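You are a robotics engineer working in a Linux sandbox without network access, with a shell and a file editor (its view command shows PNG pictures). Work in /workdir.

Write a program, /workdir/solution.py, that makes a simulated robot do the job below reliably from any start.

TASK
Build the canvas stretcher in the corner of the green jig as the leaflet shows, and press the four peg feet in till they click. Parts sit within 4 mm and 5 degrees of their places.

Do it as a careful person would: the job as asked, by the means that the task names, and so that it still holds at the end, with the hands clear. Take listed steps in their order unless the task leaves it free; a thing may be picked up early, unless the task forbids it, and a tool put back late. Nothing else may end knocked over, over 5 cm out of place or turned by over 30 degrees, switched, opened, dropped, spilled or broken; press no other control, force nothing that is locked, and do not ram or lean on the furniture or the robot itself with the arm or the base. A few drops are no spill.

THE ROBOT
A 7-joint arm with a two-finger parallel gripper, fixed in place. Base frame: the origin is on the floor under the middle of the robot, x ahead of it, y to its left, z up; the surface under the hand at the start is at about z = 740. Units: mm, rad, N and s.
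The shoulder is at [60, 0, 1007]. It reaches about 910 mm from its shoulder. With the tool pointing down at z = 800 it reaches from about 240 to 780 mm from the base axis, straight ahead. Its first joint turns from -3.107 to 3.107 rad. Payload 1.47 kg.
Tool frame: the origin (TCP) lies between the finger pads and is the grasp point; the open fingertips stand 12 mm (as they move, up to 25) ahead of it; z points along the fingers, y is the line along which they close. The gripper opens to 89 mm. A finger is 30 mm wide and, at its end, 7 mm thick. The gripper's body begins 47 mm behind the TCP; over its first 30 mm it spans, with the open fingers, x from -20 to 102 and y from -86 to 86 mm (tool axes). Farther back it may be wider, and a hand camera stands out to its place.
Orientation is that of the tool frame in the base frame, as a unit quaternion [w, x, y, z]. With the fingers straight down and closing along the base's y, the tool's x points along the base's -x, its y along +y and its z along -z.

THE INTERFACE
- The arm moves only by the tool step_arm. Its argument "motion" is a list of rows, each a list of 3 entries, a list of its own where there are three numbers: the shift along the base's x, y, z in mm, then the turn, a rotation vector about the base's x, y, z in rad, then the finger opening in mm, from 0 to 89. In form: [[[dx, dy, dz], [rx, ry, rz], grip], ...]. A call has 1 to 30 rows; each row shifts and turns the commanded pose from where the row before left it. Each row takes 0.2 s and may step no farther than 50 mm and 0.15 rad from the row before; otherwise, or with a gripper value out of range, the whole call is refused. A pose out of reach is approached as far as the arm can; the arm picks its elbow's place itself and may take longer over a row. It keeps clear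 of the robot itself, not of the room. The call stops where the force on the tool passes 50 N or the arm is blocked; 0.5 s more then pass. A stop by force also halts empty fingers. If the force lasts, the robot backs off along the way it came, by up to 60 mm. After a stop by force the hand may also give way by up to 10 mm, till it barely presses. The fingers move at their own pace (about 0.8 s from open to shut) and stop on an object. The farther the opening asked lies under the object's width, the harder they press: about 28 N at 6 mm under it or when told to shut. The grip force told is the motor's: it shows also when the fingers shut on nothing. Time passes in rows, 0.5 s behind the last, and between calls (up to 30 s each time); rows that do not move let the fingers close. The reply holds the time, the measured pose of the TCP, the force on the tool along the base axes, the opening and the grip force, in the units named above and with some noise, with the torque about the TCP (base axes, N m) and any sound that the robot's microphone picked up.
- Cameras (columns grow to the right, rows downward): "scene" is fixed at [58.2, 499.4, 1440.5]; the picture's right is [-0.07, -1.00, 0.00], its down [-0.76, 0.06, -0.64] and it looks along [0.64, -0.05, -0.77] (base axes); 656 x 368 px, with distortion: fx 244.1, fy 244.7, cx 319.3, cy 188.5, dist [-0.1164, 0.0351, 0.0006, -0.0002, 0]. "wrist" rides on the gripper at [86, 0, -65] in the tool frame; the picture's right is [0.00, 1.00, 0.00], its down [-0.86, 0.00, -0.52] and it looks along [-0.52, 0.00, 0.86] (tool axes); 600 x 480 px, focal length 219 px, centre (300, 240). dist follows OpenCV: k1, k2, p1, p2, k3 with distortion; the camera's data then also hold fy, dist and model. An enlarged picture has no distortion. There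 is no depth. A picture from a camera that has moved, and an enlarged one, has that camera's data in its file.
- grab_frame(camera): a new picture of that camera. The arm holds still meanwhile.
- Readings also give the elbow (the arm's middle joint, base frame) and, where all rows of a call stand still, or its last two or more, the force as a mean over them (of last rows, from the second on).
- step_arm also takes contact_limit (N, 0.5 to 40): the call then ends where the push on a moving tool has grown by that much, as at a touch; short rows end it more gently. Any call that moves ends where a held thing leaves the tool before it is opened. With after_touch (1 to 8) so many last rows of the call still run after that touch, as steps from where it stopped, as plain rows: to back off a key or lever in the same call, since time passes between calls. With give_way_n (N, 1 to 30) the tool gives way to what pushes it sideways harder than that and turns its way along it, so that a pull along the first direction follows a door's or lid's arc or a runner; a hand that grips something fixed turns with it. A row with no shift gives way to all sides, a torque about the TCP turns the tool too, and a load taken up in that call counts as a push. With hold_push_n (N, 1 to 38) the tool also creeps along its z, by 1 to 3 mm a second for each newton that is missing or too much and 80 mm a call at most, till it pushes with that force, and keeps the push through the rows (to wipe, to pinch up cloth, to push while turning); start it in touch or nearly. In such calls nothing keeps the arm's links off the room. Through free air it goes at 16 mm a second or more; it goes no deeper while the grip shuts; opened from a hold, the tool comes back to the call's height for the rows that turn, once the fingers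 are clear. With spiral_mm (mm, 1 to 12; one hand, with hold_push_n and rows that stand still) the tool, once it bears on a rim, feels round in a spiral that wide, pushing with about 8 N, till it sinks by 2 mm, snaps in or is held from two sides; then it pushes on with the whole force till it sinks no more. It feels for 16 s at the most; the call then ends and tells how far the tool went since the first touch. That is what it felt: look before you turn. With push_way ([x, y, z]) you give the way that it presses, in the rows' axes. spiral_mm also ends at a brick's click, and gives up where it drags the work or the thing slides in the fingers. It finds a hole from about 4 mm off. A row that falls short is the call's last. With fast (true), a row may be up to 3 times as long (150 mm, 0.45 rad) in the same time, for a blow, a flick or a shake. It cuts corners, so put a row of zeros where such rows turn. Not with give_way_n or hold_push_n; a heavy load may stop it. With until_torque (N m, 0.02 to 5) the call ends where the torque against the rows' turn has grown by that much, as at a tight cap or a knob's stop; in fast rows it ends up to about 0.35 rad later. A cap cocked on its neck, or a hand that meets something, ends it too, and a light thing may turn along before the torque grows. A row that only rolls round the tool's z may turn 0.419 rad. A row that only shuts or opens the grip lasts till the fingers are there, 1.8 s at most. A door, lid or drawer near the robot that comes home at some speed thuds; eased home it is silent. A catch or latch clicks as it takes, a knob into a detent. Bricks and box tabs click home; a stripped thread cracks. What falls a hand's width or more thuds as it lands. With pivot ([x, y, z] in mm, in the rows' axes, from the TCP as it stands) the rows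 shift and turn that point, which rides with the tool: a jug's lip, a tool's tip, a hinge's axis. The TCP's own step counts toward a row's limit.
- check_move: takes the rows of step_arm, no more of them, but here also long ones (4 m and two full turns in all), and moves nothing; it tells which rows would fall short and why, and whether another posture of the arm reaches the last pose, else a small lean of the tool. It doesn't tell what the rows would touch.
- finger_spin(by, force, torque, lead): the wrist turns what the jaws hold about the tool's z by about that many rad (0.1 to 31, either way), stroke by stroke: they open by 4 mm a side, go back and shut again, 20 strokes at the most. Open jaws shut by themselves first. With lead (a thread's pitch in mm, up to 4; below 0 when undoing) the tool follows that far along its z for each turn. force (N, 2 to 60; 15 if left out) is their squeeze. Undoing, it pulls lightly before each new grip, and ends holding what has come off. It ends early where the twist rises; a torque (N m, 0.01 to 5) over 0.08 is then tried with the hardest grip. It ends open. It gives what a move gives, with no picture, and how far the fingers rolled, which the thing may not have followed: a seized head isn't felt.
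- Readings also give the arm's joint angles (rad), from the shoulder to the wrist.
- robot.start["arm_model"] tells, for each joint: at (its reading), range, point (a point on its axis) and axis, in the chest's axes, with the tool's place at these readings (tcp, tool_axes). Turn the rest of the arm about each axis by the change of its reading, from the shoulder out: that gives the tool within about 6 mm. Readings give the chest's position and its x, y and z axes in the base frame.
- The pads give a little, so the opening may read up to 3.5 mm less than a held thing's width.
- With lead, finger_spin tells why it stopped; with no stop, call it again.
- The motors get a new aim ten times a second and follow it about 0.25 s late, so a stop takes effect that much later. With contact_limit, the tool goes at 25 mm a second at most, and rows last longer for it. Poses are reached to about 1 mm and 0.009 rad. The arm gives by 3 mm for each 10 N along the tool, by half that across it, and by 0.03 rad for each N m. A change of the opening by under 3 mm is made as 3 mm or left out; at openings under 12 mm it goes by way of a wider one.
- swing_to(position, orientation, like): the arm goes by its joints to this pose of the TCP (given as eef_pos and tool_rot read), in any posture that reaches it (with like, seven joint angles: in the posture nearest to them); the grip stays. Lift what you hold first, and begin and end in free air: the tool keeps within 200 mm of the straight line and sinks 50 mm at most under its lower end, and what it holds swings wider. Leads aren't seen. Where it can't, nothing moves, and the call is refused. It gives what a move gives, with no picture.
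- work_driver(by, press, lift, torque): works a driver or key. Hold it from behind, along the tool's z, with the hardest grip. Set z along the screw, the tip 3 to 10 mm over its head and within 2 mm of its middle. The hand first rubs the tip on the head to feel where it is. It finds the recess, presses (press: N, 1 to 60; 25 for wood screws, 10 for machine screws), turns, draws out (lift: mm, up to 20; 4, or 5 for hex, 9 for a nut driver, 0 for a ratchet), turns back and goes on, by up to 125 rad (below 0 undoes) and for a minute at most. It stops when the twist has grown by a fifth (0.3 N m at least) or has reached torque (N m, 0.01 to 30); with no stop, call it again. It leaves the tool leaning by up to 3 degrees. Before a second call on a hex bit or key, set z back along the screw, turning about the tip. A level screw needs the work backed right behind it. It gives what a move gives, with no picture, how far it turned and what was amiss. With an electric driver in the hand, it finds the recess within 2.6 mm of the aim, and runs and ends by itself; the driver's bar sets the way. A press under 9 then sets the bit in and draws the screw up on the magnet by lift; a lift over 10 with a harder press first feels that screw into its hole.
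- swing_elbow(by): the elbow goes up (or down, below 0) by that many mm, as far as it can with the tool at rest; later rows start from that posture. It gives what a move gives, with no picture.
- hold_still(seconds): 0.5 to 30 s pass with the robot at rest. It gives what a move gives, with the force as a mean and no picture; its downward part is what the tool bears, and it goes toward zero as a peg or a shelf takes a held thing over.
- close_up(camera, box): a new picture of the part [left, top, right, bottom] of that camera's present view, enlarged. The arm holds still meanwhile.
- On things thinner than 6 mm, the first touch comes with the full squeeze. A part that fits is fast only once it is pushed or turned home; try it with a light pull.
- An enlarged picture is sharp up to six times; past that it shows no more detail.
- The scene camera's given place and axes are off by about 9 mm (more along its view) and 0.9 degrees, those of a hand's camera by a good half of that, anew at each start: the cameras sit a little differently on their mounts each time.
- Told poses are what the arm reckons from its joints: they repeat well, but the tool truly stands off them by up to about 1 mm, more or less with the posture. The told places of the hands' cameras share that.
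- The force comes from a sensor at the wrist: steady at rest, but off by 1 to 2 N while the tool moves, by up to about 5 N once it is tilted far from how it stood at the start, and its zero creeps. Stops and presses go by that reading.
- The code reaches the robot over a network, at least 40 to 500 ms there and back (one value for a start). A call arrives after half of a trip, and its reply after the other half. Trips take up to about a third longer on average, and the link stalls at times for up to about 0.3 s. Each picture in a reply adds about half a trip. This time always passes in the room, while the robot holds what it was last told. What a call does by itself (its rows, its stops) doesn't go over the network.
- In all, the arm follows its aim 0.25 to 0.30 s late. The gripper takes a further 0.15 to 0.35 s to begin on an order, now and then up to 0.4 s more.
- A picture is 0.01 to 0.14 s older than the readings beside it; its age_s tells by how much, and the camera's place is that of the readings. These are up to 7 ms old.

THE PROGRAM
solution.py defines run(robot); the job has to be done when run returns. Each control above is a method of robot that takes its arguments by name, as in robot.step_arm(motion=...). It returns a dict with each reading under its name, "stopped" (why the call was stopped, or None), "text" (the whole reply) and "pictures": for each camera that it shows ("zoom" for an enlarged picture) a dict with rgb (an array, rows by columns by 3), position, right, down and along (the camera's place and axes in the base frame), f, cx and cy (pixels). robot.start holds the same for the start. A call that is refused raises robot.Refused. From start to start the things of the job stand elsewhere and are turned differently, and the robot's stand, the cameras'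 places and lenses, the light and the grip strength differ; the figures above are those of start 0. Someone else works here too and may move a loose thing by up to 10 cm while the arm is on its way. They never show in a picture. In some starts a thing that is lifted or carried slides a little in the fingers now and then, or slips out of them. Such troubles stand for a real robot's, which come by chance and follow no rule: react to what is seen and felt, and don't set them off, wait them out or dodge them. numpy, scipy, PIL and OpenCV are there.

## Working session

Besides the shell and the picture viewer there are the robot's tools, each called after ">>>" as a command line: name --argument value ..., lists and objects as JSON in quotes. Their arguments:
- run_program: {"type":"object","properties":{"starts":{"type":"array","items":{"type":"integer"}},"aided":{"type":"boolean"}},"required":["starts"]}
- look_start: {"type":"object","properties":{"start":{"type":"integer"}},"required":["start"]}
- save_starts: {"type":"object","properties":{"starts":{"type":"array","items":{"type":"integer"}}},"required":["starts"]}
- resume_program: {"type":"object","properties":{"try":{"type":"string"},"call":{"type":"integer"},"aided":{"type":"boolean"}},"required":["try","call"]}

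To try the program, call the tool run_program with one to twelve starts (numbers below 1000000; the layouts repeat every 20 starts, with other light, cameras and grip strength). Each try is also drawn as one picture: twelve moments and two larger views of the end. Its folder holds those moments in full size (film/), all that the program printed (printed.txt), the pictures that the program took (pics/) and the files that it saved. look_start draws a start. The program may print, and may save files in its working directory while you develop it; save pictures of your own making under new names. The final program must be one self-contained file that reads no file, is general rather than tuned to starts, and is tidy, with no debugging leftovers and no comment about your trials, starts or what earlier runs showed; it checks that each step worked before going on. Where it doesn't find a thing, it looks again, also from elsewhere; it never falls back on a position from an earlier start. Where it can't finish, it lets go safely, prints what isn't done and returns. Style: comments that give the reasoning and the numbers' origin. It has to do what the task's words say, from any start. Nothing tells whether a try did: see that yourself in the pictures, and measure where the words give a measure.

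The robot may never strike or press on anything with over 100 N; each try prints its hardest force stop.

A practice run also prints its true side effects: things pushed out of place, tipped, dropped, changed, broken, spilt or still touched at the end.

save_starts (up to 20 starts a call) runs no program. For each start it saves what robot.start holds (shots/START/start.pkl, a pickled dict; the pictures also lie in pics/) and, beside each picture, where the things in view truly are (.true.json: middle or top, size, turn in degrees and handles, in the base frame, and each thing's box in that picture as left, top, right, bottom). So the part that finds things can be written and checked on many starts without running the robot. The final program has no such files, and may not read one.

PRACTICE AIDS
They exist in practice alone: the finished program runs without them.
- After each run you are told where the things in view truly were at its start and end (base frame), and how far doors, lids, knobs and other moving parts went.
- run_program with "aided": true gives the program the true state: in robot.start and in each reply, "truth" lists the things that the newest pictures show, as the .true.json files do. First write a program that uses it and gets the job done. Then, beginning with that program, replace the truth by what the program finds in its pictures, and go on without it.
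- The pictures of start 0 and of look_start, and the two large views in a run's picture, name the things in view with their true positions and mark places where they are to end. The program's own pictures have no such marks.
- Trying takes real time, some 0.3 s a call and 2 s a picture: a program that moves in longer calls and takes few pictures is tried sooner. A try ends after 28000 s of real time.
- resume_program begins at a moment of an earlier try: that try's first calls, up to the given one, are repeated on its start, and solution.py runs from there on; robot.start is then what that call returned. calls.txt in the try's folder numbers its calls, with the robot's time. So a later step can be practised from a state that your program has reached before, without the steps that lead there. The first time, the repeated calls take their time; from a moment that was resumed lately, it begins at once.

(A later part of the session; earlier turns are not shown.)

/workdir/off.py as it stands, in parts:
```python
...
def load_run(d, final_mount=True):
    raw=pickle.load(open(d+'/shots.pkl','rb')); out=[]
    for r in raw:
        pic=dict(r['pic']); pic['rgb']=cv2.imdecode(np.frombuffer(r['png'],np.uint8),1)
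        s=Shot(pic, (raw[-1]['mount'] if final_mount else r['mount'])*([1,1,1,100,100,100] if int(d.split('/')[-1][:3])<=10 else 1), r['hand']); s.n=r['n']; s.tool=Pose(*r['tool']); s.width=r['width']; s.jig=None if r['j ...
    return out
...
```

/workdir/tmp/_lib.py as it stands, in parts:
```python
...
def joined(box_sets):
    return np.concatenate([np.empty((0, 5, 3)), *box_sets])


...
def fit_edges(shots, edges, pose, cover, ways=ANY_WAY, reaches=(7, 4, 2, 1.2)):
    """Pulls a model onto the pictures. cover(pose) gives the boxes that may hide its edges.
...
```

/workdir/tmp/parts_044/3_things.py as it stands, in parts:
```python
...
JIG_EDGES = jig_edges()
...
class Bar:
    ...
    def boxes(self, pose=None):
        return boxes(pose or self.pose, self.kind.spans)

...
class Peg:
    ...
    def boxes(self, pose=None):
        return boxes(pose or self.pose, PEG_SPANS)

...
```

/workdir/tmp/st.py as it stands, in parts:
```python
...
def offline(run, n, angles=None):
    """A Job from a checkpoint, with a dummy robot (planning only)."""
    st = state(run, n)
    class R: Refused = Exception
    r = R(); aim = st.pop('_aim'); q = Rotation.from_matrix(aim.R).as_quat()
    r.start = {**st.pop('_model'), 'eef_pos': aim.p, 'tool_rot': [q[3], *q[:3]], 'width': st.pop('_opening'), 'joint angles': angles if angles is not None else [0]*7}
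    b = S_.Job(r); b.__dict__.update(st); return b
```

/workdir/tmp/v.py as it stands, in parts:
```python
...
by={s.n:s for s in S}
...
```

```bash
cd /workdir && head -60 runs/044_start68/log.txt | cut -c1-170; cat tmp/fj2.py; cat tmp/v.py; cat tmp/off.py
```

```text
1 1s step_arm n1 d[0. 0. 0.] w0.00 g89  -> [199.5, 449.1, 1077.2] F [-0.1, 0.0, -0.1] w 88.8 q [1.265,-0.031,0.003,1.759,0.000,1.412,-1.871]  
2 4s swing_to  -> [397.7, 320.2, 1001.4] F [0.0, 0.2, 0.0] w 88.8 q [0.771,-0.162,-0.012,2.166,0.000,0.963,-0.002]  
3 grab_frame {'camera': 'wrist'}
5 7s step_arm n5 d[  24.4   46.5 -158.9] w0.18 g89  -> [422.6, 366.7, 842.7] F [0.1, 0.3, -0.2] w 88.8 q [0.770,0.309,0.021,2.026,-0.009,0.808,0.017]  
6 10s step_arm n1 d[0. 0. 0.] w0.00 g40  -> [422.6, 366.8, 842.8] F [0.1, 0.2, 0.0] w 40.0 q [0.770,0.309,0.023,2.026,-0.009,0.808,0.017]  
7 11s step_arm n3 d[  0.    0.  -43.1] w0.00 g40  -> [422.2, 366.6, 798.7] F [-0.1, 0.4, -0.3] w 40.0 q [0.768,0.391,0.024,2.053,-0.014,0.700,0.023]  
8 14s step_arm n20 d[  0.   0. -30.] w0.00 g40 {'contact_limit': 2.5} -> [422.1, 366.8, 784.4] F [-0.1, 0.2, 0.0] w 40.0 q [0.768,0.421,0.024,2.056,-0.016,0.667,0.024] {'
9 15s step_arm n2 d[ 0.  0. 70.] w0.00 g40  -> [421.8, 366.7, 854.2] F [0.0, 0.1, -0.8] w 40.0 q [0.759,0.286,0.035,2.019,-0.012,0.836,0.021]  
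10 17s step_arm n1 d[0. 0. 0.] w0.00 g89  -> [422.2, 367.2, 854.6] F [-0.1, -0.1, -0.3] w 88.8 q [0.759,0.288,0.035,2.018,-0.012,0.838,0.021]  
12 19s step_arm n5 d[-109.8   60.4  130.6] w0.00 g89  -> [311.6, 427.2, 984.8] F [0.1, 0.1, 0.3] w 88.8 q [0.892,0.075,0.152,1.901,-0.012,1.166,0.271]  
13 close_up {'camera': 'wrist', 'box': [262, 0, 600, 270]}
14 22s swing_to  -> [395.5, 361.3, 985.4] F [-0.1, 0.0, 0.1] w 88.8 q [0.792,0.065,0.030,1.911,0.002,1.164,1.466]  
15 close_up {'camera': 'wrist', 'box': [118, 0, 471, 282]}
16 25s swing_to  -> [480.2, 255.8, 984.9] F [0.2, 0.2, 0.1] w 88.8 q [0.585,0.066,-0.040,1.911,0.005,1.169,-0.230]  
17 close_up {'camera': 'wrist', 'box': [1, 0, 339, 270]}
18 27s swing_to  -> [416.6, 339.9, 985.2] F [0.0, -0.1, -0.2] w 88.8 q [0.644,0.063,0.120,1.915,-0.009,1.161,-1.429]  
19 close_up {'camera': 'wrist', 'box': [127, 0, 481, 283]}
21 30s step_arm n6 d[  69.1 -130.  -155.2] w0.01 g89  -> [486.1, 209.8, 829.5] F [-0.1, 0.1, 0.1] w 88.8 q [0.557,0.220,-0.099,2.199,0.033,0.728,-1.772]  
22 close_up {'camera': 'wrist', 'box': [69, 0, 404, 267]}
23 31s step_arm n1 d[ 0.  0. 20.] w0.00 g89  -> [484.7, 209.9, 849.8] F [-0.3, 0.3, -0.2] w 88.8 q [0.557,0.175,-0.099,2.189,0.023,0.780,-1.763]  
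24 34s swing_to  -> [373.2, 218.6, 849.6] F [-0.3, 0.1, -0.2] w 88.8 q [0.646,-0.103,-0.037,2.529,-0.005,0.714,-0.169]  
25 35s step_arm n1 d[  0.5  -0.2 -19.6] w0.00 g89  -> [374.1, 218.1, 830.6] F [0.1, 0.0, 0.1] w 88.8 q [0.644,-0.054,-0.037,2.545,-0.002,0.651,-0.175]  
26 close_up {'camera': 'wrist', 'box': [198, 0, 530, 265]}
28 37s step_arm n4 d[-98.9  99.1   0. ] w0.00 g89  -> [274.4, 317.4, 830.9] F [0.2, -0.2, -0.1] w 88.8 q [0.806,-0.054,0.173,2.541,0.012,0.651,0.187]  
29 close_up {'camera': 'wrist', 'box': [68, 0, 399, 264]}
30 38s step_arm n1 d[ 0.  0. 20.] w0.00 g89  -> [275.2, 316.9, 850.8] F [0.1, -0.1, -0.2] w 88.8 q [0.805,-0.103,0.171,2.524,0.026,0.716,0.173]  
31 41s swing_to  -> [267.0, 429.3, 850.4] F [0.0, -0.2, 0.1] w 88.8 q [1.068,0.182,0.052,2.178,-0.009,0.784,1.765]  
32 42s step_arm n1 d[ -0.4   0.2 -20.4] w0.00 g89  -> [266.2, 429.4, 829.8] F [-0.1, 0.4, -0.5] w 88.8 q [1.073,0.222,0.054,2.194,-0.024,0.731,1.780]  
33 close_up {'camera': 'wrist', 'box': [193, 0, 530, 269]}
34 43s step_arm n1 d[ 0.  0. 20.] w0.00 g89  -> [266.2, 429.1, 849.7] F [0.1, 0.1, -0.4] w 88.8 q [1.070,0.182,0.056,2.180,-0.021,0.782,1.777]  
35 46s swing_to  -> [407.7, 350.0, 989.4] F [-0.2, 0.5, -0.6] w 88.8 q [0.813,-0.250,-0.024,2.470,-0.014,0.363,0.010]  
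36 grab_frame {'camera': 'wrist'}
## set_up [420.6 364.  760. ] -45.04 mount [-0.3  0.1  3.6 -0.7  0.5 -0.6] 
38 49s step_arm n7 d[ 180.2 -172.6   11.7] w0.39 g89  -> [587.3, 177.8, 1001.4] F [-0.3, 0.2, -0.5] w 88.8 q [0.621,0.164,-0.353,1.798,0.168,1.044,-0.590]  
39 close_up {'camera': 'wrist', 'box': [187, 0, 599, 329]}
40 52s swing_to  -> [636.1, -3.3, 979.4] F [0.0, 0.2, -0.2] w 88.8 q [-0.178,0.232,-0.005,1.819,0.641,1.021,-1.609]  
41 close_up {'camera': 'wrist', 'box': [41, 0, 520, 382]}
42 54s swing_to  -> [430.1, 272.7, 989.3] F [-0.1, 0.1, -0.2] w 88.8 q [0.606,-0.278,0.028,2.384,0.012,0.688,-0.007]  
43 close_up {'camera': 'wrist', 'box': [0, 0, 451, 361]}
44 57s swing_to  -> [301.1, 376.3, 979.7] F [0.2, 0.0, -0.4] w 88.8 q [1.084,-0.344,0.017,2.515,-0.609,0.600,1.108]  
45 close_up {'camera': 'wrist', 'box': [100, 7, 582, 392]}
47 60s step_arm n5 d[-71.9 161.   21.4] w0.45 g89  -> [228.5, 536.8, 1000.4] F [0.5, 0.2, -0.4] w 88.8 q [1.222,0.185,0.089,1.756,-0.133,1.065,0.688]  
48 close_up {'camera': 'wrist', 'box': [0, 0, 423, 338]}
49 62s swing_to  -> [53.9, 580.2, 978.8] F [0.1, 0.3, -0.3] w 88.8 q [1.676,0.248,0.094,1.801,-0.667,1.033,1.620]  
50 close_up {'camera': 'wrist', 'box': [80, 0, 553, 377]}
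## survey peg f[397.1, 158.3, -10.7]/-147 peg f[311.2, 170.8, -11.1]/-103 peg f[322.7, -171.1, -10.8]/57 peg f[387.6, -12.3, -6.0]/13 short[289.9, -2.9, -4.3]/90 short[22
51 82s swing_to  -> [383.2, 325.4, 986.1] F [0.3, 0.4, -0.1] w 88.8 q [0.859,-0.176,-0.066,2.225,-0.014,0.915,0.009]  
52 close_up {'camera': 'wrist', 'box': [145, 24, 454, 271]}
## check_frame   jig [420.4 364. ] -45.07 
53 84s hold_still {'seconds': 0.5} -> [383.1, 325.8, 986.1] F [0.0, 0.1, -0.1] w 88.8 q [0.859,-0.175,-0.065,2.224,-0.016,0.915,0.010]  
## CHECKPOINT 53 
## bring first long bar
54 86s swing_to  -> [360.5, 391.6, 858.9] F [0.0, 0.4, -0.6] w 88.8 q [0.976,0.075,-0.079,2.421,1.089,0.344,-1.564]  
55 close_up {'camera': 'wrist', 'box': [55, 8, 362, 253]}
56 89s swing_to  -> [252.0, 541.8, 919.1] F [-0.1, 0.0, -0.2] w 88.8 q [1.304,0.590,-0.024,1.339,-0.126,1.440,-0.524]  
57 close_up {'camera': 'wrist', 'box': [199, 36, 518, 291]}
## mortise -0.20
## mortise -0.08
## inspect long [-209.4, 30.8, -5.1]/-101 
## pick_up long [-209.4, 30.8, -5.1]/-101 w34/58 cost 0.0 hold [ 0.  0. 20.] lean 0
from off import *
import re,time
for d in sorted(sum([glob.glob('/workdir/runs/%s*'%r) for r in sys.argv[1:]],[])):
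    log=open(d+'/log.txt').read()
    m=re.search(r'## check_frame.*jig \[ *([-\d.]+) +([-\d.]+) *\] ([-\d.]+)',log)
    if '## set_up' not in log or not m: continue
    true=np.array([float(x) for x in m.groups()])
    raw=pickle.load(open(d+'/shots.pkl','rb'))[:16]
    S=[]
    for r in raw:
        pic=dict(r['pic']); pic['rgb']=cv2.imdecode(np.frombuffer(r['png'],np.uint8),1)
        s=Shot(pic,np.zeros(6),r['hand']); s.jig=None if r['jig'] is None else Pose(*r['jig']); S.append(s)
    k=[j for j,s in enumerate(S) if s.jig is not None][0]; shot=S[k-1]; out=''
    for bridged in (False,True):
        patch=spot_jig([shot],760,bridged); jig=patch and patch[1].min()>120 and orient_jig(shot,patch[0])
        if jig:
            seen,sh=fit_edges([shot],JIG_EDGES,jig,lambda _:joined([]),reaches=(24,12,6,3,1.2))
            out+=' | d%.0f a%.0f %s'%(length(jig.p[:2]-true[:2]),wrap(bearing(jig.x)-true[2]*DEG)/DEG,' '.join('%.0f'%(100*v) for v in sh.values()))
        else: out+=' | none'
    shots=S[k-1:k+4]
    mount,jig=calibrate(shots,S[k].jig,np.zeros(6),(24,16,10,6,3,1.5))
    seen,sh=fit_edges(shots,JIG_EDGES,jig,lambda _:joined([]),reaches=(1.5,))
    print(os.path.basename(d),out,'| cal d%.0f'%length(jig.p[:2]-true[:2]),' '.join('%.0f'%(100*v) for v in sh.values()),flush=True)
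from off import *
d=sys.argv[1]; S=load_run(glob.glob('/workdir/runs/%s*'%d)[0]); ns=[int(a) for a in sys.argv[3:]]
print([s.n for s in S])
by={s.n:s for s in S}
ims=[label(u8((by[n] if n>=0 else S[n]).rgb).copy(),n) for n in ns]
if ims: grid(ims,int(sys.argv[2]),sc=1.0 if len(ims)<=4 else 0.7)cat: tmp/off.py: No such file or directory
```

```bash
cd /workdir && cat parts/4_vision.py parts/4_y_fixtures.py
```

```text
# ---------------------------------------------------------------------------------------------
# Pictures
# ---------------------------------------------------------------------------------------------

# Ways in which a pose may change, as rows of a shift and a turn along the base's axes.
ANY_WAY = np.eye(6)
LEVEL_WAYS = ANY_WAY[[0, 1, 5]]


def nudged(pose, ways, amounts):
    """A pose changed in these ways. Turns count in hundredths of a radian: a millimetre at a bar's end."""
    change = amounts @ ways
    return pose.moved(change[:3], change[3:] / 100)


class Shot:
    """A picture with its camera. The mount is the error of the camera's told place, in its own axes."""

    def __init__(self, picture, mount=np.zeros(6), hand=None, gains=np.ones(3)):
        self.rgb = (picture["rgb"] * gains).astype(np.float32)
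        self.told = Pose(picture["position"], np.column_stack([picture[k] for k in ("right", "down", "along")]))
        self.focal = np.array([picture["f"], picture.get("fy", picture["f"])])
        self.centre = np.array([picture["cx"], picture["cy"]]) - 0.5    # pixels count from their middles
        self.radial = picture["dist"][:2] if "dist" in picture else None
        self.hand = joined([]) if hand is None else hand
        self.remount(mount)

    def remount(self, mount):
        self.place(self.told @ nudged(Pose([0, 0, 0]), ANY_WAY, mount))

    def place(self, camera):
        self.camera, self.eye = camera, camera.p

    def project(self, points):
        local = self.camera.local(points)
        flat = local[..., :2] / np.maximum(local[..., 2:], 1.0)
        if self.radial is not None:
            square = np.minimum((flat ** 2).sum(-1, keepdims=True), 3.0)
            flat = flat * (1 + self.radial[0] * square + self.radial[1] * square ** 2)
        return flat * self.focal + self.centre

    def scale(self, points):
        """Pixels to the millimetre at these points."""
        return self.focal[0] / np.maximum(self.camera.local(points)[..., 2], 1.0)

    def rays(self, pixels):
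        flat = (np.asarray(pixels, float) - self.centre) / self.focal
        return unit(np.concatenate([flat, np.ones_like(flat[..., :1])], -1)) @ self.camera.R.T

    def sample(self, pixels, image=None):
        """The picture, or a map of its size, at a grid of pixels."""
        image, pixels = self.rgb if image is None else image, np.clip(pixels, -9, 9999).astype(np.float32)
        return cv2.remap(image, pixels, None, cv2.INTER_LINEAR, borderMode=cv2.BORDER_REPLICATE)

    def sees(self, points, border=3, grow=3.0):
        """Which points lie in the picture and not behind the hand."""
        pixels = self.project(points)
        within = ((pixels > border) & (pixels < np.array(self.rgb.shape[1::-1]) - 1 - border)).all(-1)
        return within & ~blocked(self.eye, points, self.hand, grow)


class Plan:
    """A picture redrawn as a map of a level plane: x runs along the columns, y along the rows."""

    def __init__(self, shot, frame, span, cell):
        self.shot, self.frame, self.cell, self.origin = shot, frame, cell, np.array([span[0], span[2]])
        grid = np.stack(np.meshgrid(np.arange((span[1] - span[0]) // cell), np.arange((span[3] - span[2]) // cell)), -1)
        points = self.place(grid)
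        self.rgb = shot.sample(shot.project(points))
        # What the hand hides is worked out for every third cell only, to save time.
        seen = shot.sees(points[::3, ::3].reshape(-1, 3), grow=6.0).reshape(points[::3, ::3].shape[:2])
        self.seen = np.kron(seen, np.ones((3, 3), bool))[:grid.shape[0], :grid.shape[1]]

    def place(self, cells):
        flat = self.origin + np.asarray(cells, float) * self.cell
        return self.frame(np.concatenate([flat, np.zeros_like(flat[..., :1])], -1))


def tints(rgb, blur=1.0):
    """Red over green, blue over green, and green, as logarithms: shade leaves the first two alone."""
    logs = np.log(cv2.GaussianBlur(rgb, (0, 0), blur) + 4)
    return np.stack([logs[..., 0] - logs[..., 1], logs[..., 2] - logs[..., 1], logs[..., 1]], -1)


def is_green(tint):
    """The jig's green. The sum of the two tints is the same under a warm or a cold light."""
    return (tint[..., 0] + tint[..., 1] < -0.33) & (tint[..., 0] < -0.08) & (tint[..., 2] > np.log(35))


def patches(mask, least, opening=3, closing=1):
    """The outlines of a mask's patches of at least so many cells, the largest first."""
    mask = cv2.morphologyEx(mask.astype(np.uint8), cv2.MORPH_OPEN, np.ones((opening, opening), np.uint8))
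    mask = cv2.morphologyEx(mask, cv2.MORPH_CLOSE, np.ones((closing, closing), np.uint8))
    outlines = cv2.findContours(mask, cv2.RETR_EXTERNAL, cv2.CHAIN_APPROX_NONE)[0]
    return sorted((o[:, 0] for o in outlines if cv2.contourArea(o) >= least), key=cv2.contourArea, reverse=True)


def rectangle(points):
    """The least rectangle round level points: its frame and its half sizes."""
    middle, size, angle = cv2.minAreaRect(points[:, :2].astype(np.float32))
    return level([*middle, points[0, 2]], angle * DEG), np.array(size) / 2


class Matches:
    """For each visible point of a model's edges, the picture's edge nearest across it."""

    def __init__(self, shot, edges, pose, reach, cover):
        points = pose(edges.points)
        visible = shot.sees(points, border=5) & ~blocked(shot.eye, points, cover, -0.3)
        self.shot, self.edges, points = shot, edges.only(visible), points[visible]
        self.pixels = shot.project(points)
        along = unit(shot.project(points + self.edges.along @ pose.R.T) - self.pixels)
        self.normals = along[:, ::-1] * [1, -1]
        outward = shot.project(points + self.edges.out @ pose.R.T) - self.pixels
        self.normals *= np.sign((self.normals * outward).sum(1))[:, None]
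        self.scale = shot.scale(points)
        self.contrast = np.zeros(len(points))
        if len(points):
            self._search(along, reach)

    def _search(self, along, reach):
        # The reach covers 12 samples either way, half a pixel apart at the least.
        stride = np.maximum(reach * self.scale / 12, 0.5)[:, None]
        steps = np.arange(-18, 19)
        line = self.pixels[:, None] + (steps * stride)[..., None] * self.normals[:, None]
        colours = sum(self.shot.sample(line + shift * along[:, None]) for shift in (-1.2, 0, 1.2)) / 3
        signal = (colours * self.edges.colour[:, None]).sum(2)
        sigma = max(1.0, 1.0 / np.median(stride))
        fall = -gaussian_filter1d(signal, sigma, axis=1, order=1) * sigma * 2.5
        fall /= gaussian_filter1d(colours.max(2), 3 * sigma, axis=1) + 25
        # Of several edges the nearer is preferred, and a strong one does not win by strength alone.
        peak = (fall >= np.roll(fall, 1, 1)) & (fall > np.roll(fall, -1, 1)) & (np.abs(steps) <= 14)
        best = np.argmax(peak * np.sqrt(np.clip(fall, 0, 0.3)) * np.exp(-(steps / 14.0) ** 2), axis=1).clip(1, 35)
        before, at, after = (fall[np.arange(len(fall)), best + k] for k in (-1, 0, 1))
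        offset = steps[best] + np.clip(0.5 * (before - after) / np.minimum(before - 2 * at + after, -1e-9), -1, 1)
        self.pixels = self.pixels + offset[:, None] * stride * self.normals
        self.contrast = at * peak.any(1)

    def misses(self, pose):
        """How far, in mm, the model's edges lie off the matched ones."""
        return ((self.shot.project(pose(self.edges.points)) - self.pixels) * self.normals).sum(1) / self.scale

    def weighted(self, pose):
        # Grain and the table's stripes give contrasts of about 0.03; real edges have 0.06 and more.
        return self.misses(pose) * np.clip((self.contrast - 0.03) / 0.08, 0, 1)


def fit_edges(shots, edges, pose, cover, ways=ANY_WAY, reaches=(7, 4, 2, 1.2)):
    """Pulls a model onto the pictures. cover(pose) gives the boxes that may hide its edges.

    The reaches, in mm, narrow from pass to pass. Returns the pose, and for each group of edges in view
    the share of it that was found: within 0.8 mm and a pixel of the model, and above the grain.
    """
    for reach in reaches:
        found = [Matches(shot, edges, pose, reach, cover(pose)) for shot in shots]

        def misses(amounts, found=found, pose=pose):
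            trial = nudged(pose, ways, amounts)
            # The small last term keeps a way that the pictures say nothing about where it is.
            return np.concatenate([matches.weighted(trial) for matches in found] + [0.03 * amounts])

        best = least_squares(misses, np.zeros(len(ways)), loss="cauchy", f_scale=reach / 4, max_nfev=8, xtol=1e-3)
        pose = nudged(pose, ways, best.x)
    groups = np.concatenate([matches.edges.group for matches in found])
    good = np.concatenate([(np.abs(m.misses(pose)) < 0.8 + 0.9 / m.scale) & (m.contrast > 0.045) for m in found])
    return pose, {g: float(good[groups == g].mean()) for g in np.unique(groups) if (groups == g).sum() >= 4}


def spot_jig(shots, top, bridged=True):
    """The frame and half sizes of the largest green patch within the arm's reach, or None.

    Bridging 50 mm joins what bars or fingers cut apart, but may also take in the green drawings on the leaflet.
    """
    plans = [Plan(shot, level([0, 0, top]), (-700, 1000, -1000, 1000), 3.0) for shot in shots]
    green = np.any([is_green(tints(plan.rgb)) & plan.seen for plan in plans], axis=0)
    found = patches(green, 300 * 280 / 3 / 3.0 ** 2, closing=17 if bridged else 3)      # a third of the plate will do
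    return rectangle(plans[0].place(found[0])) if found else None


def orient_jig(shot, patch):
    """The jig's rough pose from its green patch: the way round that puts the fences on brown.

    Returns None unless the picture shows all four sides, where they may be.
    """
    fences = np.array([(x, 131.5, FENCE) for x in range(-140, 141, 20)]
                      + [(-141.5, y, FENCE) for y in range(50, 121, 10)])       # along their middle lines
    # The fence hides 17 mm of the plate's far side, so the patch lies 8.5 mm off the middle.
    trials = [patch @ level([0, 0, 0], quarter * np.pi / 2) @ level([0, 8.5, 0]) for quarter in range(4)]
    if min(shot.sees(pose(fences)).mean() for pose in trials) < 0.75:
        return None
    tint = tints(shot.rgb)
    return max(trials, key=lambda pose: np.median(shot.sample(shot.project(pose(fences))[None], tint)[..., 0]))


def fit_jig(shots, jig, cover, reaches):
    """The jig pulled onto the pictures, or None unless four of its five edges are found.

    The near edge has to bear it out too, as the leaflet's lower edge can pass for the far one.
    """
    seen, shares = fit_edges(shots, JIG_EDGES, jig, lambda _: cover, reaches=reaches)
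    return seen if sum(share > 0.7 for share in shares.values()) >= 4 and shares.get(0, 1) > 0.4 else None


def colour_gains(shots, jig):
    """Gains that give the jig's plate a set colour, and with it all other things, whatever the light."""
    points = jig([(x, y, 0) for x in range(-120, 121, 20) for y in range(-120, 101, 20)])
    colours = [shot.sample(shot.project(points)[None])[0][shot.sees(points)] for shot in shots]
    return JIG_COLOUR / np.median(np.concatenate(colours), axis=0)


def calibrate(shots, jig, mount, reaches):
    """The camera's mount error and the jig's pose, from pictures of the jig taken all round.

    An error of the mount goes with the hand while the jig stays, which tells the two apart.
    """
    for reach in reaches:
        for shot in shots:
            shot.remount(mount)
        found = [Matches(shot, JIG_EDGES, jig, reach, joined([])) for shot in shots]

        def misses(values, found=found, jig=jig):
            for shot in shots:
                shot.remount(values[:6])
            trial = nudged(jig, LEVEL_WAYS, values[6:])
            return np.concatenate([matches.weighted(trial) for matches in found] + [0.02 * values])

        best = least_squares(misses, np.r_[mount, 0, 0, 0], loss="soft_l1", f_scale=reach / 6, max_nfev=10).x
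        mount, jig = best[:6], nudged(jig, LEVEL_WAYS, best[6:])
    for shot in shots:
        shot.remount(mount)
    return mount, jig




# ----- what stands about: only its room matters, so boxes will do

def plan_masks(shots, frame, span, test, flat=False):
    """A map at 2 mm, and the cells whose tints pass a test.

    A thing with some height is drawn out to another side in each picture, so all have to agree on it.
    """
    plans = [Plan(shot, frame, span, 2.0) for shot in shots]
    passed, seen = np.array([test(tints(plan.rgb)) for plan in plans]), np.array([plan.seen for plan in plans])
    return plans[0], (passed & seen).any(0) & (flat | (passed | ~seen).all(0))


def find_slab(shots, frame, span, height, test):
    """The box of a board or of the rack, or no box. Gaps are bridged: a hole's, and a board's bars."""
    flat = height <= BOARD
    plan, mask = plan_masks(shots, frame.moved(height * Z), span, test, flat)
    found = patches(mask, 2500 / plan.cell ** 2, opening=3 if flat else 5, closing=25 if flat else 5)
    if not found:
        return joined([])
    top, half = rectangle(plan.place(found[0]))
    half = half + plan.cell      # the outline runs through cells that lie well inside
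    if not flat:
        half[half.argmin()] = RACK_WIDTH / 2
    return boxes(top, [(-half[0], half[0], -half[1], half[1], -height, 0)])


# The limits below lie between the tints measured on these things, with the colour gains applied.

def is_blue(tint):
    return (tint[..., 1] > 0.02) & (np.abs(tint[..., 0] + 0.13) < 0.08) & (tint[..., 2] < np.log(150))


def is_brown(tint):
    return (tint[..., 0] > 0.21) & (tint[..., 0] < 0.5) & (tint[..., 1] > -0.4)


def is_white(tint):
    return (tint[..., 1] > -0.1) & (tint[..., 0] + tint[..., 1] > -0.3) & (tint[..., 2] > np.log(90))


def is_cloth(tint):
    return (tint[..., 0] > 0.52) | (tint[..., 1] < -0.52)       # red or yellow


def find_cloths(shots, frame, span):
    """Crumpled cloths as columns 20 mm square, higher the farther in they stand."""
    plan, mask = plan_masks(shots, frame.moved(15 * Z), span, is_cloth)
    heap = np.zeros(mask.shape, np.uint8)
    cv2.fillPoly(heap, patches(mask, 4000 / plan.cell ** 2, opening=13), 1)     # a peg is too thin to stay
    depth = cv2.distanceTransform(heap, cv2.DIST_L2, 3)[::10, ::10] * plan.cell
    places = frame.local(plan.place(10 * np.argwhere(depth > 6)[:, ::-1]))
    # The heaps are up to 105 mm high.
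    return boxes(frame, [(x - 10, x + 10, y - 10, y + 10, 0, min(20 + 1.5 * inward, 105))
                         for (x, y, _), inward in zip(places, depth[depth > 6])])


def leaflet_boxes(foot, width=LEAFLET_WIDTH):
    """The room that the leaflet takes, from the frame in the middle of its lower edge."""
    return boxes(foot @ Pose([0, 0, 0], rot(-LEAFLET_LEAN * X)), [(-width / 2, width / 2, 0, 100, 0, LEAFLET_HEIGHT)])


def find_leaflet(shot, frame):
    """The leaflet, from its white lower edge on the table behind the jig; None if it is not seen."""
    plan, mask = plan_masks([shot], frame, (-480, 480, 140, 420), is_white)
    for outline in patches(mask, 1000, closing=3)[:1]:
        hull = plan.place(cv2.convexHull(outline)[:, 0])
        # The lower edge is the longest chord that has all of the white behind it.
        chords = [(length(end - start), along_axis((start + end) / 2, end - start))
                  for start, end in itertools.permutations(hull, 2) if unit(end - start) @ frame.x > 0.8]
        chords = [(width, foot) for width, foot in chords if foot.local(hull)[:, 1].min() > -4]
        width, foot = max(chords, key=lambda chord: chord[0], default=(0, None))
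        if width > 0.8 * LEAFLET_WIDTH:
            return leaflet_boxes(foot, LEAFLET_WIDTH + 20 + abs(LEAFLET_WIDTH - width))
    return None
```

```bash
cd /workdir && grep -n "TROUBLE" runs/044_*/log.txt | grep -v start63 | cut -c1-200; for d in runs/044_*; do echo $d $(cat $d/printed.txt | sort | uniq -c | tr '\n' ';' | cut -c1-300); done
```

```text
runs/044_start61/log.txt:203:## TROUBLE in pick_up the short bar is not where it was
runs/044_start62/log.txt:120:## TROUBLE in pick_up the short bar is not where it was
runs/044_start62/log.txt:320:## TROUBLE in pick_up the cross brace is not where it was
runs/044_start65/log.txt:177:## TROUBLE in bring no short bar is to be seen
runs/044_start67/log.txt:263:## TROUBLE in pick_up the cross brace is not where it was
runs/044_start68/log.txt:375:## TROUBLE in check_frame the green jig is nowhere to be seen
runs/044_start68/log.txt:590:## TROUBLE in _feel_in the peg has slid too far back between the pads
runs/044_start70/log.txt:123:## TROUBLE in carry stopped in row 10: the held thing left the tool; the commanded pose is now the measured one
runs/044_start70/log.txt:201:## TROUBLE in carry stopped in row 6: the held thing left the tool; the commanded pose is now the measured one
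runs/044_start71/log.txt:733:## TROUBLE in carry stopped in row 14: the held thing left the tool; the commanded pose is now the measured one
runs/044_start71/log.txt:776:## TROUBLE in carry stopped in row 16: the held thing left the tool; the commanded pose is now the measured one
runs/044_start61 1 Looking again: the short bar is not where it was.; 1 The stretcher is built and its four pegs have clicked in.; 1 calls 644;
runs/044_start62 1 Looking again: the cross brace is not where it was.; 1 Looking again: the short bar is not where it was.; 1 The stretcher is built and its four pegs have clicked in.; 1 calls 695;
runs/044_start63 1 Giving up: no place to look from.; 1 Looking again: no clear way for the arm.; 28 Looking again: no place to look from.; 1 Looking again: stopped in row 21: the held thing left the tool; the commanded pose is now the measured one.; 1 Not done: near right peg.; 1 calls
runs/044_start64 1 The stretcher is built and its four pegs have clicked in.; 1 calls 552;
runs/044_start65 1 Looking again: no short bar is to be seen.; 1 The stretcher is built and its four pegs have clicked in.; 1 calls 576;
runs/044_start66 1 The stretcher is built and its four pegs have clicked in.; 1 calls 591;
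runs/044_start67 1 Looking again: the cross brace is not where it was.; 1 The stretcher is built and its four pegs have clicked in.; 1 calls 595;
runs/044_start68 1 Looking again: the green jig is nowhere to be seen.; 1 Looking again: the peg has slid too far back between the pads.; 1 The stretcher is built and its four pegs have clicked in.; 1 calls 625;
runs/044_start69 1 The stretcher is built and its four pegs have clicked in.; 1 calls 583;
runs/044_start70 1 Looking again: stopped in row 10: the held thing left the tool; the commanded pose is now the measured one.; 1 Looking again: stopped in row 6: the held thing left the tool; the commanded pose is now the measured one.; 1 The stretcher is built and its four pegs have clicked in.;
runs/044_start71 1 Looking again: stopped in row 14: the held thing left the tool; the commanded pose is now the measured one.; 1 Looking again: stopped in row 16: the held thing left the tool; the commanded pose is now the measured one.; 1 The stretcher is built and its four pegs have clicked in.;
runs/044_start75 1 The stretcher is built and its four pegs have clicked in.; 1 calls 601;
```

```bash
cd /workdir && sed -n 335,400p runs/044_start68/log.txt | cut -c1-190; sed -n 150,182p runs/044_start65/log.txt | cut -c1-330; grep "## survey" runs/044_start65/log.txt
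```

```text
## mortise -0.08
## inspect long [-397.0, -76.5, -7.3]/-87 
## pick_up long [-397.0, -76.5, -7.3]/-87 w34/58 cost 0.0 hold [ 0.  0. 20.] lean 14
290 442s step_arm n1 d[0. 0. 0.] w0.00 g58  -> [51.1, 593.5, 917.6] F [-0.2, -0.3, -0.5] w 58.0 q [1.609,0.672,0.049,1.210,-0.166,1.489,-0.510]  
291 445s swing_to  -> [74.1, 601.5, 849.5] F [0.2, 0.1, 0.0] w 58.0 q [1.602,0.709,0.014,1.351,-0.192,1.267,0.857]  
292 447s step_arm n1 d[  0.2   0.1 -34.3] w0.00 g58  -> [74.3, 602.6, 816.2] F [0.1, 0.1, 0.1] w 58.0 q [1.602,0.745,0.012,1.386,-0.202,1.189,0.874]  
293 close_up {'camera': 'wrist', 'box': [67, 0, 536, 375]}
294 449s step_arm n4 d[  2.6  -2.2 -13.6] w0.00 g58  -> [77.6, 598.9, 802.2] F [0.0, -0.1, 0.0] w 58.0 q [1.597,0.752,0.012,1.419,-0.208,1.150,0.878]  
295 451s step_arm n4 d[-0.2  0.1 -3.2] w0.01 g58  -> [77.1, 599.4, 799.0] F [0.2, 0.0, 0.3] w 58.0 q [1.592,0.759,0.016,1.417,-0.204,1.145,0.869]  
296 454s step_arm n10 d[  5.1  -4.6 -27.2] w0.00 g58 {'contact_limit': 4.0} -> [82.1, 594.0, 771.7] F [0.1, 0.2, 0.2] w 58.0 q [1.585,0.782,0.014,1.459,-0.213,1.079,0.876]  
297 456s step_arm n1 d[0. 0. 0.] w0.00 g0  -> [82.0, 594.0, 771.7] F [0.1, 0.2, 0.1] w 34.0 q [1.585,0.782,0.014,1.461,-0.213,1.079,0.876]  
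## carry 
299 462s step_arm n24 d[ 258.6 -304.4   47.1] w1.54 g0  -> [339.6, 289.9, 818.5] F [-0.1, -0.1, -0.9] w 34.0 q [0.817,0.040,-0.012,2.473,-0.002,0.632,-1.550]  
## measure_held_bar [ 0.6  0.  19.6] [-1.  0.  0.]
300 close_up {'camera': 'wrist', 'box': [33, 0, 573, 431]}
## measure_held_bar [-0.6  0.  19.7] [-1.    -0.    -0.002] 
## set_down 
301 463s step_arm n1 d[-0.8  0.8  0. ] w0.00 g0  -> [339.6, 291.4, 818.2] F [0.0, 0.0, -0.7] w 34.0 q [0.819,0.044,-0.010,2.471,-0.002,0.632,-1.548]  
302 466s step_arm n7 d[  0.   0. -26.] w0.00 g0 {'contact_limit': 4.0} -> [339.4, 290.9, 792.5] F [-0.2, -0.1, -0.6] w 34.0 q [0.813,0.112,-0.007,2.485,-0.002,0.552,-1.548]  
303 468s step_arm n13 d[  0.   0. -10.] w0.00 g0 {'contact_limit': 3.0} -> [339.4, 291.4, 788.3] F [0.0, -0.3, -0.5] w 34.0 q [0.812,0.124,-0.005,2.485,0.002,0.538,-1.553] {'stopped in row 1
304 470s step_arm n1 d[0. 0. 0.] w0.00 g48  -> [339.4, 291.5, 788.3] F [0.0, -0.2, 0.2] w 47.6 q [0.812,0.124,-0.005,2.485,0.002,0.538,-1.553]  
305 471s step_arm n3 d[ 0.  0. 45.] w0.00 g48  -> [339.3, 290.3, 833.4] F [0.5, 0.0, 0.0] w 47.6 q [0.805,0.003,0.000,2.464,0.000,0.679,-1.553]  
307 473s step_arm n6 d[146.4  35.7 152.8] w0.17 g48  -> [486.0, 325.8, 986.6] F [0.0, 0.1, -0.4] w 47.6 q [0.648,0.241,-0.072,1.684,0.195,1.264,-1.845]  
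308 close_up {'camera': 'wrist', 'box': [114, 0, 452, 270]}
309 477s swing_to  -> [424.6, 340.5, 1000.9] F [0.0, -0.1, 0.0] w 47.6 q [0.792,-0.051,-0.038,2.047,-0.005,0.972,0.003]  
310 grab_frame {'camera': 'wrist'}
312 479s step_arm n1 d[ 1.3 -0.4  0.2] w0.00 g48  -> [425.7, 339.5, 1001.0] F [0.2, -0.1, 0.0] w 47.6 q [0.791,-0.049,-0.040,2.046,-0.005,0.974,0.000]  
313 grab_frame {'camera': 'wrist'}
314 482s swing_to  -> [447.6, 333.6, 1001.1] F [0.2, -0.2, 0.0] w 47.6 q [0.716,0.063,-0.073,1.890,0.183,1.122,-1.232]  
315 grab_frame {'camera': 'wrist'}
316 486s swing_to  -> [395.5, 368.6, 1001.0] F [0.1, -0.3, -0.1] w 47.6 q [0.862,0.019,0.040,1.943,-0.183,1.114,1.232]  
317 grab_frame {'camera': 'wrist'}
318 489s swing_to  -> [409.4, 329.9, 1001.2] F [-0.1, -0.1, -0.2] w 47.6 q [0.799,-0.112,-0.042,2.114,-0.003,0.965,0.003]  
319 grab_frame {'camera': 'wrist'}
320 492s swing_to  -> [447.0, 332.6, 1001.5] F [0.2, -0.1, -0.1] w 47.6 q [0.705,0.131,-0.075,1.787,0.194,1.253,-1.759]  
321 grab_frame {'camera': 'wrist'}
322 498s swing_to  -> [400.6, 378.6, 1000.9] F [0.0, -0.2, 0.0] w 47.6 q [0.990,0.126,-0.080,1.796,-0.173,1.246,1.747]  
323 grab_frame {'camera': 'wrist'}
324 502s swing_to  -> [413.9, 324.9, 1001.3] F [0.1, -0.2, -0.3] w 47.6 q [0.719,-0.113,0.023,2.115,0.003,0.963,-0.002]  
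325 grab_frame {'camera': 'wrist'}
## TROUBLE in check_frame the green jig is nowhere to be seen
326 503s step_arm n1 d[0. 0. 0.] w0.00 g48  -> [413.8, 325.1, 1001.2] F [0.1, -0.1, -0.1] w 47.6 q [0.719,-0.113,0.023,2.115,0.003,0.965,0.000]  
327 505s step_arm n1 d[0. 0. 0.] w0.00 g89  -> [413.8, 325.0, 1001.3] F [0.1, -0.2, 0.0] w 88.8 q [0.719,-0.113,0.023,2.115,0.003,0.965,0.000]  
329 507s step_arm n6 d[ 147.4 -170.1  -11.8] w0.18 g89  -> [561.9, 155.7, 989.3] F [0.4, 0.2, 0.2] w 88.8 q [0.513,-0.033,-0.262,2.117,0.227,0.763,-0.641]  
330 close_up {'camera': 'wrist', 'box': [173, 14, 582, 341]}
332 510s step_arm n6 d[ 120.1 -162.7    0. ] w0.00 g89  -> [681.2, -6.8, 988.7] F [0.3, 0.0, -0.7] w 88.8 q [0.223,0.351,-0.374,1.628,0.466,1.002,-1.082]  
333 close_up {'camera': 'wrist', 'box': [3, 0, 421, 334]}
334 513s swing_to  -> [459.5, 293.0, 1001.0] F [-0.1, 0.0, -0.2] w 88.8 q [0.707,-0.059,-0.080,2.058,0.016,0.972,-0.120]  
335 close_up {'camera': 'wrist', 'box': [10, 0, 430, 336]}
337 515s step_arm n5 d[-131.5   95.4  -11.5] w0.18 g89  -> [327.7, 388.2, 989.6] F [0.1, -0.1, -0.2] w 88.8 q [0.766,-0.239,0.218,2.339,-0.047,0.695,0.279]  
338 close_up {'camera': 'wrist', 'box': [154, 12, 566, 342]}
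340 518s step_arm n5 d[-120.1  120.3    0. ] w0.00 g89  -> [207.7, 509.4, 989.2] F [-0.2, -0.1, -0.2] w 88.8 q [0.859,-0.010,0.490,2.086,-0.269,0.791,0.773]  
341 close_up {'camera': 'wrist', 'box': [10, 19, 419, 346]}
343 520s step_arm n6 d[-162.6  120.3    0. ] w0.00 g89  -> [45.1, 629.6, 989.2] F [-0.1, 0.0, -0.1] w 88.8 q [1.215,0.433,0.586,1.550,-0.599,1.093,1.239]  
344 close_up {'camera': 'wrist', 'box': [170, 0, 584, 331]}
## survey peg f[396.9, 157.7, -10.3]/-148 peg f[311.2, 170.2, -10.8]/-102 peg f[322.4, -171.7, -10.9]/58 peg f[387.4, -12.7, -5.6]/13 
345 525s swing_to  -> [380.5, 328.9, 985.8] F [-0.2, 0.3, -0.2] w 88.8 q [0.764,-0.173,0.038,2.224,-0.010,0.913,0.070]  
346 close_up {'camera': 'wrist', 'box': [136, 21, 453, 274]}
## check_frame *-0.3,-0.3,-0.2,-0.3 | *-0.4,-0.1,-0.3,-0.3 | *0.2,-0.5,-0.2,-0.2 | *-0.1,0.2,0.2,0.2 | -2.8,-2.8,-44.7,-44.8  jig [420.8 364.2] -45.01 
347 527s hold_still {'seconds': 0.5} -> [380.5, 328.9, 985.9] F [0.0, 0.3, -0.4] w 88.8 q [0.764,-0.173,0.038,2.224,-0.010,0.913,0.070]  
## CHECKPOINT 347 
## slide second long bar
348 529s step_arm n1 d[0. 0. 0.] w0.00 g58  -> [380.5, 328.9, 985.9] F [0.1, 0.4, -0.4] w 58.0 q [0.764,-0.173,0.038,2.224,-0.010,0.913,0.070]  
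349 532s swing_to  -> [304.5, 326.0, 850.4] F [0.2, 0.0, 0.3] w 58.0 q [0.876,-0.021,0.051,2.433,0.000,0.735,-1.431]  
350 532s step_arm n1 d[-0.1 -0.2 -9.9] w0.00 g58  -> [304.1, 326.1, 839.9] F [0.2, 0.0, 0.2] w 58.0 q [0.876,-0.003,0.054,2.450,-0.002,0.689,-1.428]  
351 534s step_arm n4 d[ -3.5  -3.5 -14. ] w0.00 g58  -> [300.7, 322.1, 825.7] F [-0.3, 0.0, 0.2] w 58.0 q [0.874,0.016,0.056,2.480,-0.003,0.642,-1.426]  
135 close_up {'camera': 'wrist', 'box': [152, 32, 450, 270]}
## check_frame *-0.6,-0.6,-0.3,-0.4 | 2.2,1.9,-45.0,-45.0  jig [453.2 -38.7] -89.91 
## slide bias 0.20 0.43 
136 272s hold_still {'seconds': 0.5} -> [399.5, -38.6, 986.3] F [0.4, -0.3, 0.2] w 58.0 q [-0.227,-0.595,0.089,2.564,0.087,1.004,-0.199]  
## CHECKPOINT 136 
## slide left short bar
138 274s step_arm n5 d[  28.2  114.4 -145.6] w0.17 g58  -> [428.0, 76.7, 841.1] F [-0.1, -0.5, -0.1] w 58.0 q [-0.143,-0.106,0.353,2.555,0.054,0.688,0.152]  
139 276s step_arm n4 d[ -5.  -0. -14.] w0.00 g58  -> [422.4, 76.6, 827.4] F [0.3, -0.2, -0.2] w 58.0 q [-0.141,-0.089,0.354,2.588,0.049,0.635,0.159]  
140 278s step_arm n4 d[ 0.5 -1.  -3. ] w0.01 g58  -> [422.8, 74.5, 824.0] F [0.1, -0.3, -0.3] w 58.0 q [-0.145,-0.079,0.351,2.590,0.044,0.623,0.157]  
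141 281s step_arm n10 d[  0.   0. -28.] w0.00 g58 {'contact_limit': 4.0} -> [422.5, 75.1, 795.7] F [0.2, -0.2, 0.0] w 58.0 q [-0.147,0.007,0.351,2.608,-0.009,0.525,0.197]  
142 283s step_arm n4 d[2.5 0.  0. ] w0.00 g58  -> [425.6, 74.9, 795.9] F [0.1, -0.4, -0.1] w 58.0 q [-0.148,0.016,0.349,2.597,-0.014,0.527,0.199]  
143 285s step_arm n3 d[2.5 0.7 0.1] w0.01 g58  -> [427.9, 76.0, 795.8] F [-0.1, -0.6, -0.1] w 58.0 q [-0.147,0.028,0.349,2.581,-0.019,0.541,0.211]  
144 287s step_arm n1 d[0. 0. 0.] w0.00 g0  -> [427.9, 75.9, 795.9] F [0.4, -0.5, 0.0] w 33.9 q [-0.147,0.028,0.349,2.581,-0.019,0.541,0.211]  
145 289s step_arm n4 d[3.  0.  0.5] w0.00 g0 {'contact_limit': 3.0} -> [430.8, 75.8, 796.2] F [-0.6, -0.2, 2.2] w 33.9 q [-0.148,0.035,0.347,2.571,-0.024,0.543,0.215]  
146 291s step_arm n5 d[ 4.  -0.2  0. ] w0.01 g0 {'contact_limit': 3.0} -> [432.4, 75.9, 795.9] F [0.1, -0.3, 0.1] w 33.9 q [-0.148,0.040,0.346,2.567,-0.021,0.543,0.211] {'stopped in row 4': "the force on the tool changed by as much as was asked; the commanded pose now lies on the row's line, as far along as the tool got"} TOUCH
147 293s step_arm n3 d[ 2.5 -0.1  0. ] w0.01 g0 {'contact_limit': 3.0} -> [434.4, 75.9, 796.5] F [-0.1, -0.6, 0.4] w 33.9 q [-0.148,0.042,0.346,2.566,-0.026,0.536,0.213]  
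148 298s step_arm n20 d[34.5  0.1  0. ] w0.00 g0 {'contact_limit': 3.0} -> [469.0, 75.3, 796.2] F [0.0, -0.3, 0.0] w 33.9 q [-0.148,0.140,0.325,2.443,-0.080,0.567,0.236]  
149 301s step_arm n15 d[6. 0. 0.] w0.00 g0 {'contact_limit': 3.0} -> [473.1, 75.4, 796.1] F [-0.2, -0.5, 0.1] w 33.9 q [-0.147,0.152,0.321,2.428,-0.086,0.571,0.237] {'stopped in row 14': "the force on the tool changed by as much as was asked; the commanded pose now lies on the row's line, as far along as the tool got"} TOUCH
150 303s step_arm n1 d[0. 0. 0.] w0.00 g58  -> [473.1, 75.4, 796.2] F [0.2, -0.3, 0.1] w 58.0 q [-0.147,0.150,0.321,2.428,-0.086,0.571,0.237]  
151 305s step_arm n3 d[ 0.  0. 45.] w0.00 g58  -> [472.6, 75.9, 842.0] F [0.0, -0.3, 0.0] w 58.0 q [-0.154,0.031,0.333,2.405,-0.014,0.703,0.180]  
153 308s step_arm n5 d[ -73.3 -115.   145.1] w0.17 g58  -> [399.1, -39.5, 986.6] F [0.1, -0.2, -0.2] w 58.0 q [-0.227,-0.602,0.079,2.571,0.098,0.998,-0.216]  
154 close_up {'camera': 'wrist', 'box': [156, 34, 452, 271]}
## check_frame *0.0,0.0,-0.3,-0.6 | *0.1,-0.5,-0.0,-0.0  jig [453.3 -38.6] -89.93 
## slide bias -0.02 0.38 
155 310s hold_still {'seconds': 0.5} -> [399.5, -39.2, 986.6] F [0.0, -0.3, -0.2] w 58.0 q [-0.227,-0.600,0.080,2.569,0.098,0.998,-0.215]  
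## CHECKPOINT 155 
## bring right short bar
## TROUBLE in bring no short bar is to be seen
156 311s step_arm n1 d[0. 0. 0.] w0.00 g58  -> [399.5, -39.3, 986.6] F [0.1, -0.2, -0.2] w 58.0 q [-0.227,-0.600,0.080,2.569,0.098,0.998,-0.215]  
157 313s step_arm n1 d[0. 0. 0.] w0.00 g89  -> [399.5, -39.3, 986.6] F [-0.1, -0.2, -0.2] w 88.8 q [-0.227,-0.600,0.080,2.569,0.098,0.998,-0.215]  
159 317s step_arm n7 d[   5.5 -243.6    3.5] w0.20 g89  -> [405.7, -282.2, 990.2] F [0.0, 0.1, 0.1] w 88.8 q [-0.346,-0.307,-0.396,2.365,0.131,0.784,-0.728]  
160 close_up {'camera': 'wrist', 'box': [152, 0, 586, 347]}
162 321s step_arm n6 d[ -29.5 -213.3    0. ] w0.23 g89  -> [376.2, -495.6, 989.6] F [-0.2, 0.0, 0.2] w 88.8 q [-0.581,0.368,-0.654,1.627,0.618,1.204,-1.550]  
## survey peg f[269.7, -55.0, -3.6]/-90 peg f[248.1, 148.5, -9.2]/51 peg f[360.8, 139.0, -5.9]/-176 peg f[406.4, -57.1, -6.9]/15 short[222.9, 4.5, -1.6]/90 long [-354.5, -47.9, -5.0]/88 long [-228.0, 5.6, -3.7]/94 cross[-290.1, -21.5, -4.2]/93 (32s)
## survey peg f[272.5, -53.6, -1.7]/-90 peg f[251.8, 150.5, -12.9]/51 peg f[406.2, -57.0, -7.2]/13 peg f[361.2, 140.0, -7.6]/-175 short[285.2, -163.5, -10.1]/6 cross[-290.5, -22.7, -4.1]/94 long [-354.6, -47.6, -4.7]/88 (13s)
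```

```bash
cd /workdir && ./py tmp/v.py 044_start68 2 308 310 315 346 >/dev/null; cat > tmp/fj3.py <<'EOF'
from st import *
S=S_
run=sys.argv[1]; b=offline(run,int(sys.argv[2])); by={s.n:s for s in load_run(glob.glob('/workdir/runs/%s*'%run)[0])}
b2=offline(run,int(sys.argv[3]))
cover=joined(p.boxes() for p in b2.built)
for n in map(int,sys.argv[4:]):
    for cv,nm in ((cover,'cover'),(joined([]),'none')):
      for reaches in ((6,3,1.2),(24,12,6,3,1.2)):
        seen,sh=fit_edges([by[n]],JIG_EDGES,b.jig,lambda _:cv,reaches=reaches)
        print(n,nm,reaches[0],(seen.p-b.jig.p).round(1),{int(k):round(v,2) for k,v in sh.items()})
EOF
grep CHECKPOINT runs/044_start68/log.txt | tr '\n' ' '; grep -n "JIG_EDGES" -A12 parts/3_things.py | head -60; cat off.py
```

```text
## CHECKPOINT 53  ## CHECKPOINT 77  ## CHECKPOINT 97  ## CHECKPOINT 112  ## CHECKPOINT 136  ## CHECKPOINT 151  ## CHECKPOINT 169  ## CHECKPOINT 192  ## CHECKPOINT 207  ## CHECKPOINT 225  ## CHECKPOINT 250  ## CHECKPOINT 265  ## CHECKPOINT 283  ## CHECKPOINT 347  ## CHECKPOINT 376  ## CHECKPOINT 400  ## CHECKPOINT 429  ## CHECKPOINT 449  ## CHECKPOINT 478  ## CHECKPOINT 494  ## CHECKPOINT 540  ## CHECKPOINT 558  ## CHECKPOINT 583  ## CHECKPOINT 611  ## CHECKPOINT 625  59:JIG_EDGES = jig_edges()
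60-
61-THICK, HOLE_RADIUS = 18.0, 3.35
62-
63-
64-class BarKind:
65-    """A sort of bar. Its frame: x along it, y across it, z out of its broad face."""
66-
67-    def __init__(self, name, overall, body, width, hole=None):
68-        self.name, self.width, self.hole = name, width, hole
69-        self.half, self.half_body = overall / 2, body / 2
70-        self.spans = [(-self.half_body, self.half_body, -width / 2, width / 2, -THICK / 2, THICK / 2)]
71-        if body < overall:      # the tenons are a third as thick as the bar
import pickle, glob, json, sys, os
import numpy as np, cv2
src=''.join(open(f).read() for f in sorted(glob.glob('/workdir/parts/[1-9]_*.py')))
open('/workdir/tmp/_lib.py','w').write(src)
sys.path.insert(0,'/workdir/tmp')
from _lib import *
def load_run(d, final_mount=True):
    raw=pickle.load(open(d+'/shots.pkl','rb')); out=[]
    for r in raw:
        pic=dict(r['pic']); pic['rgb']=cv2.imdecode(np.frombuffer(r['png'],np.uint8),1)
        s=Shot(pic, (raw[-1]['mount'] if final_mount else r['mount'])*([1,1,1,100,100,100] if int(d.split('/')[-1][:3])<=10 else 1), r['hand']); s.n=r['n']; s.tool=Pose(*r['tool']); s.width=r['width']; s.jig=None if r['jig'] is None else Pose(*r['jig']); out.append(s)
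    return out
def survey(i):
    return load_run(glob.glob('/workdir/runs/0[01][09]_start%d'%i)[0])
def truth(i):
    T=[]
    for f in glob.glob('/workdir/shots/%d/pics/*.true.json'%(i%20)):
        for t in json.load(open(f))['things']:
            if not any(t['name']==u['name'] and t['centre']==u['centre'] for u in T): T.append(t)
    return T
def u8(a): return np.clip(a,0,255).astype(np.uint8)
def save(name, rgb): cv2.imwrite('/workdir/tmp/'+name, u8(rgb)[...,::-1])
def grid(ims, cols, name='a.png', sc=1.0):
    ims=[cv2.resize(u8(i),None,fx=sc,fy=sc,interpolation=cv2.INTER_AREA) if sc!=1 else u8(i) for i in ims]
    h=max(i.shape[0] for i in ims)+2;w=max(i.shape[1] for i in ims)+2
    M=np.zeros(((len(ims)+cols-1)//cols*h,cols*w,3),np.uint8)
    for k,i in enumerate(ims): M[k//cols*h:k//cols*h+i.shape[0],k%cols*w:k%cols*w+i.shape[1]]=i if i.ndim==3 else i[...,None]
    save(name,M)
def draw_pts(im, px, col=(255,0,255), r=1):
    for p in px:
        if np.abs(p).max()<5000: cv2.circle(im,(int(round(p[0]*8)),int(round(p[1]*8))),int(r*8),col,-1,cv2.LINE_AA,3)
def draw_boxes(im, shot, bx, col=(255,0,255)):
    for b in bx:
        px=shot.project(corners(b[None]))
        for i in range(8):
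            for k in (1,2,4):
                if not i&k: cv2.line(im,tuple(int(v*8) for v in px[i].clip(-3000,3000)),tuple(int(v*8) for v in px[i|k].clip(-3000,3000)),col,1,cv2.LINE_AA,3)
def label(im,t): cv2.putText(im,str(t),(4,14),0,.5,(255,0,255),1); return im
def parts_of(i):
    S=survey(i); k=[j for j,s in enumerate(S) if s.jig is not None][0]
    g=colour_gains(S[k-1:k+4],S[-1].jig)
    for s in S: s.rgb=(s.rgb*g).astype(np.float32)
    return S[k-1:k+4], S[k+4:k+8], S[k+8:], S[-1].jig
def show_fit(s, bar, others=None, k=3, reach=1.2, maxw=620, maxh=480):
    others=joined([]) if others is None else others
    m=Matches(s,bar.edges,bar.pose,reach,joined([bar.boxes()[:1],others]))
    px=s.project(corners(bar.boxes())); lo=np.floor(px.min(0)-8).clip(0,[590,470]).astype(int); hi=np.ceil(px.max(0)+8).clip(10,[600,480]).astype(int)
    k=min(maxw/(hi-lo)[0],maxh/(hi-lo)[1])
    im=cv2.resize(u8(s.rgb)[lo[1]:hi[1],lo[0]:hi[0]],None,fx=k,fy=k,interpolation=cv2.INTER_CUBIC)
    good=(np.abs(m.misses(bar.pose))<0.8+0.9/m.scale)&(m.contrast>0.045)
    f=lambda p:(p-lo+.5)*k-.5
    draw_pts(im,f(s.project(bar.pose(m.edges.points))),(0,0,255),1); draw_pts(im,f(m.pixels[good]),(0,255,0),1); draw_pts(im,f(m.pixels[~good]),(255,0,0),1)
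    return im
def run_of(d):
    dd=glob.glob('/workdir/runs/%s*'%d)[0]; S=load_run(dd)
    if S[0].jig is None:
        g=colour_gains(S[2:6],S[12].jig)
    else: g=np.ones(3)
    for s in S: s.rgb=(s.rgb*g).astype(np.float32)
    return {s.n:s for s in S}
def show_edges(s, edges, pose, reach=0.5, k=1.0):
    m=Matches(s,edges,pose,reach,joined([])); im=u8(s.rgb**.7*255**.3).copy()
    draw_pts(im,s.project(pose(m.edges.points)),(0,0,255),1.2); draw_pts(im,m.pixels[m.contrast>.045],(0,255,0),1.2); draw_pts(im,m.pixels[m.contrast<=.045],(255,255,0),1.2)
    return im
```

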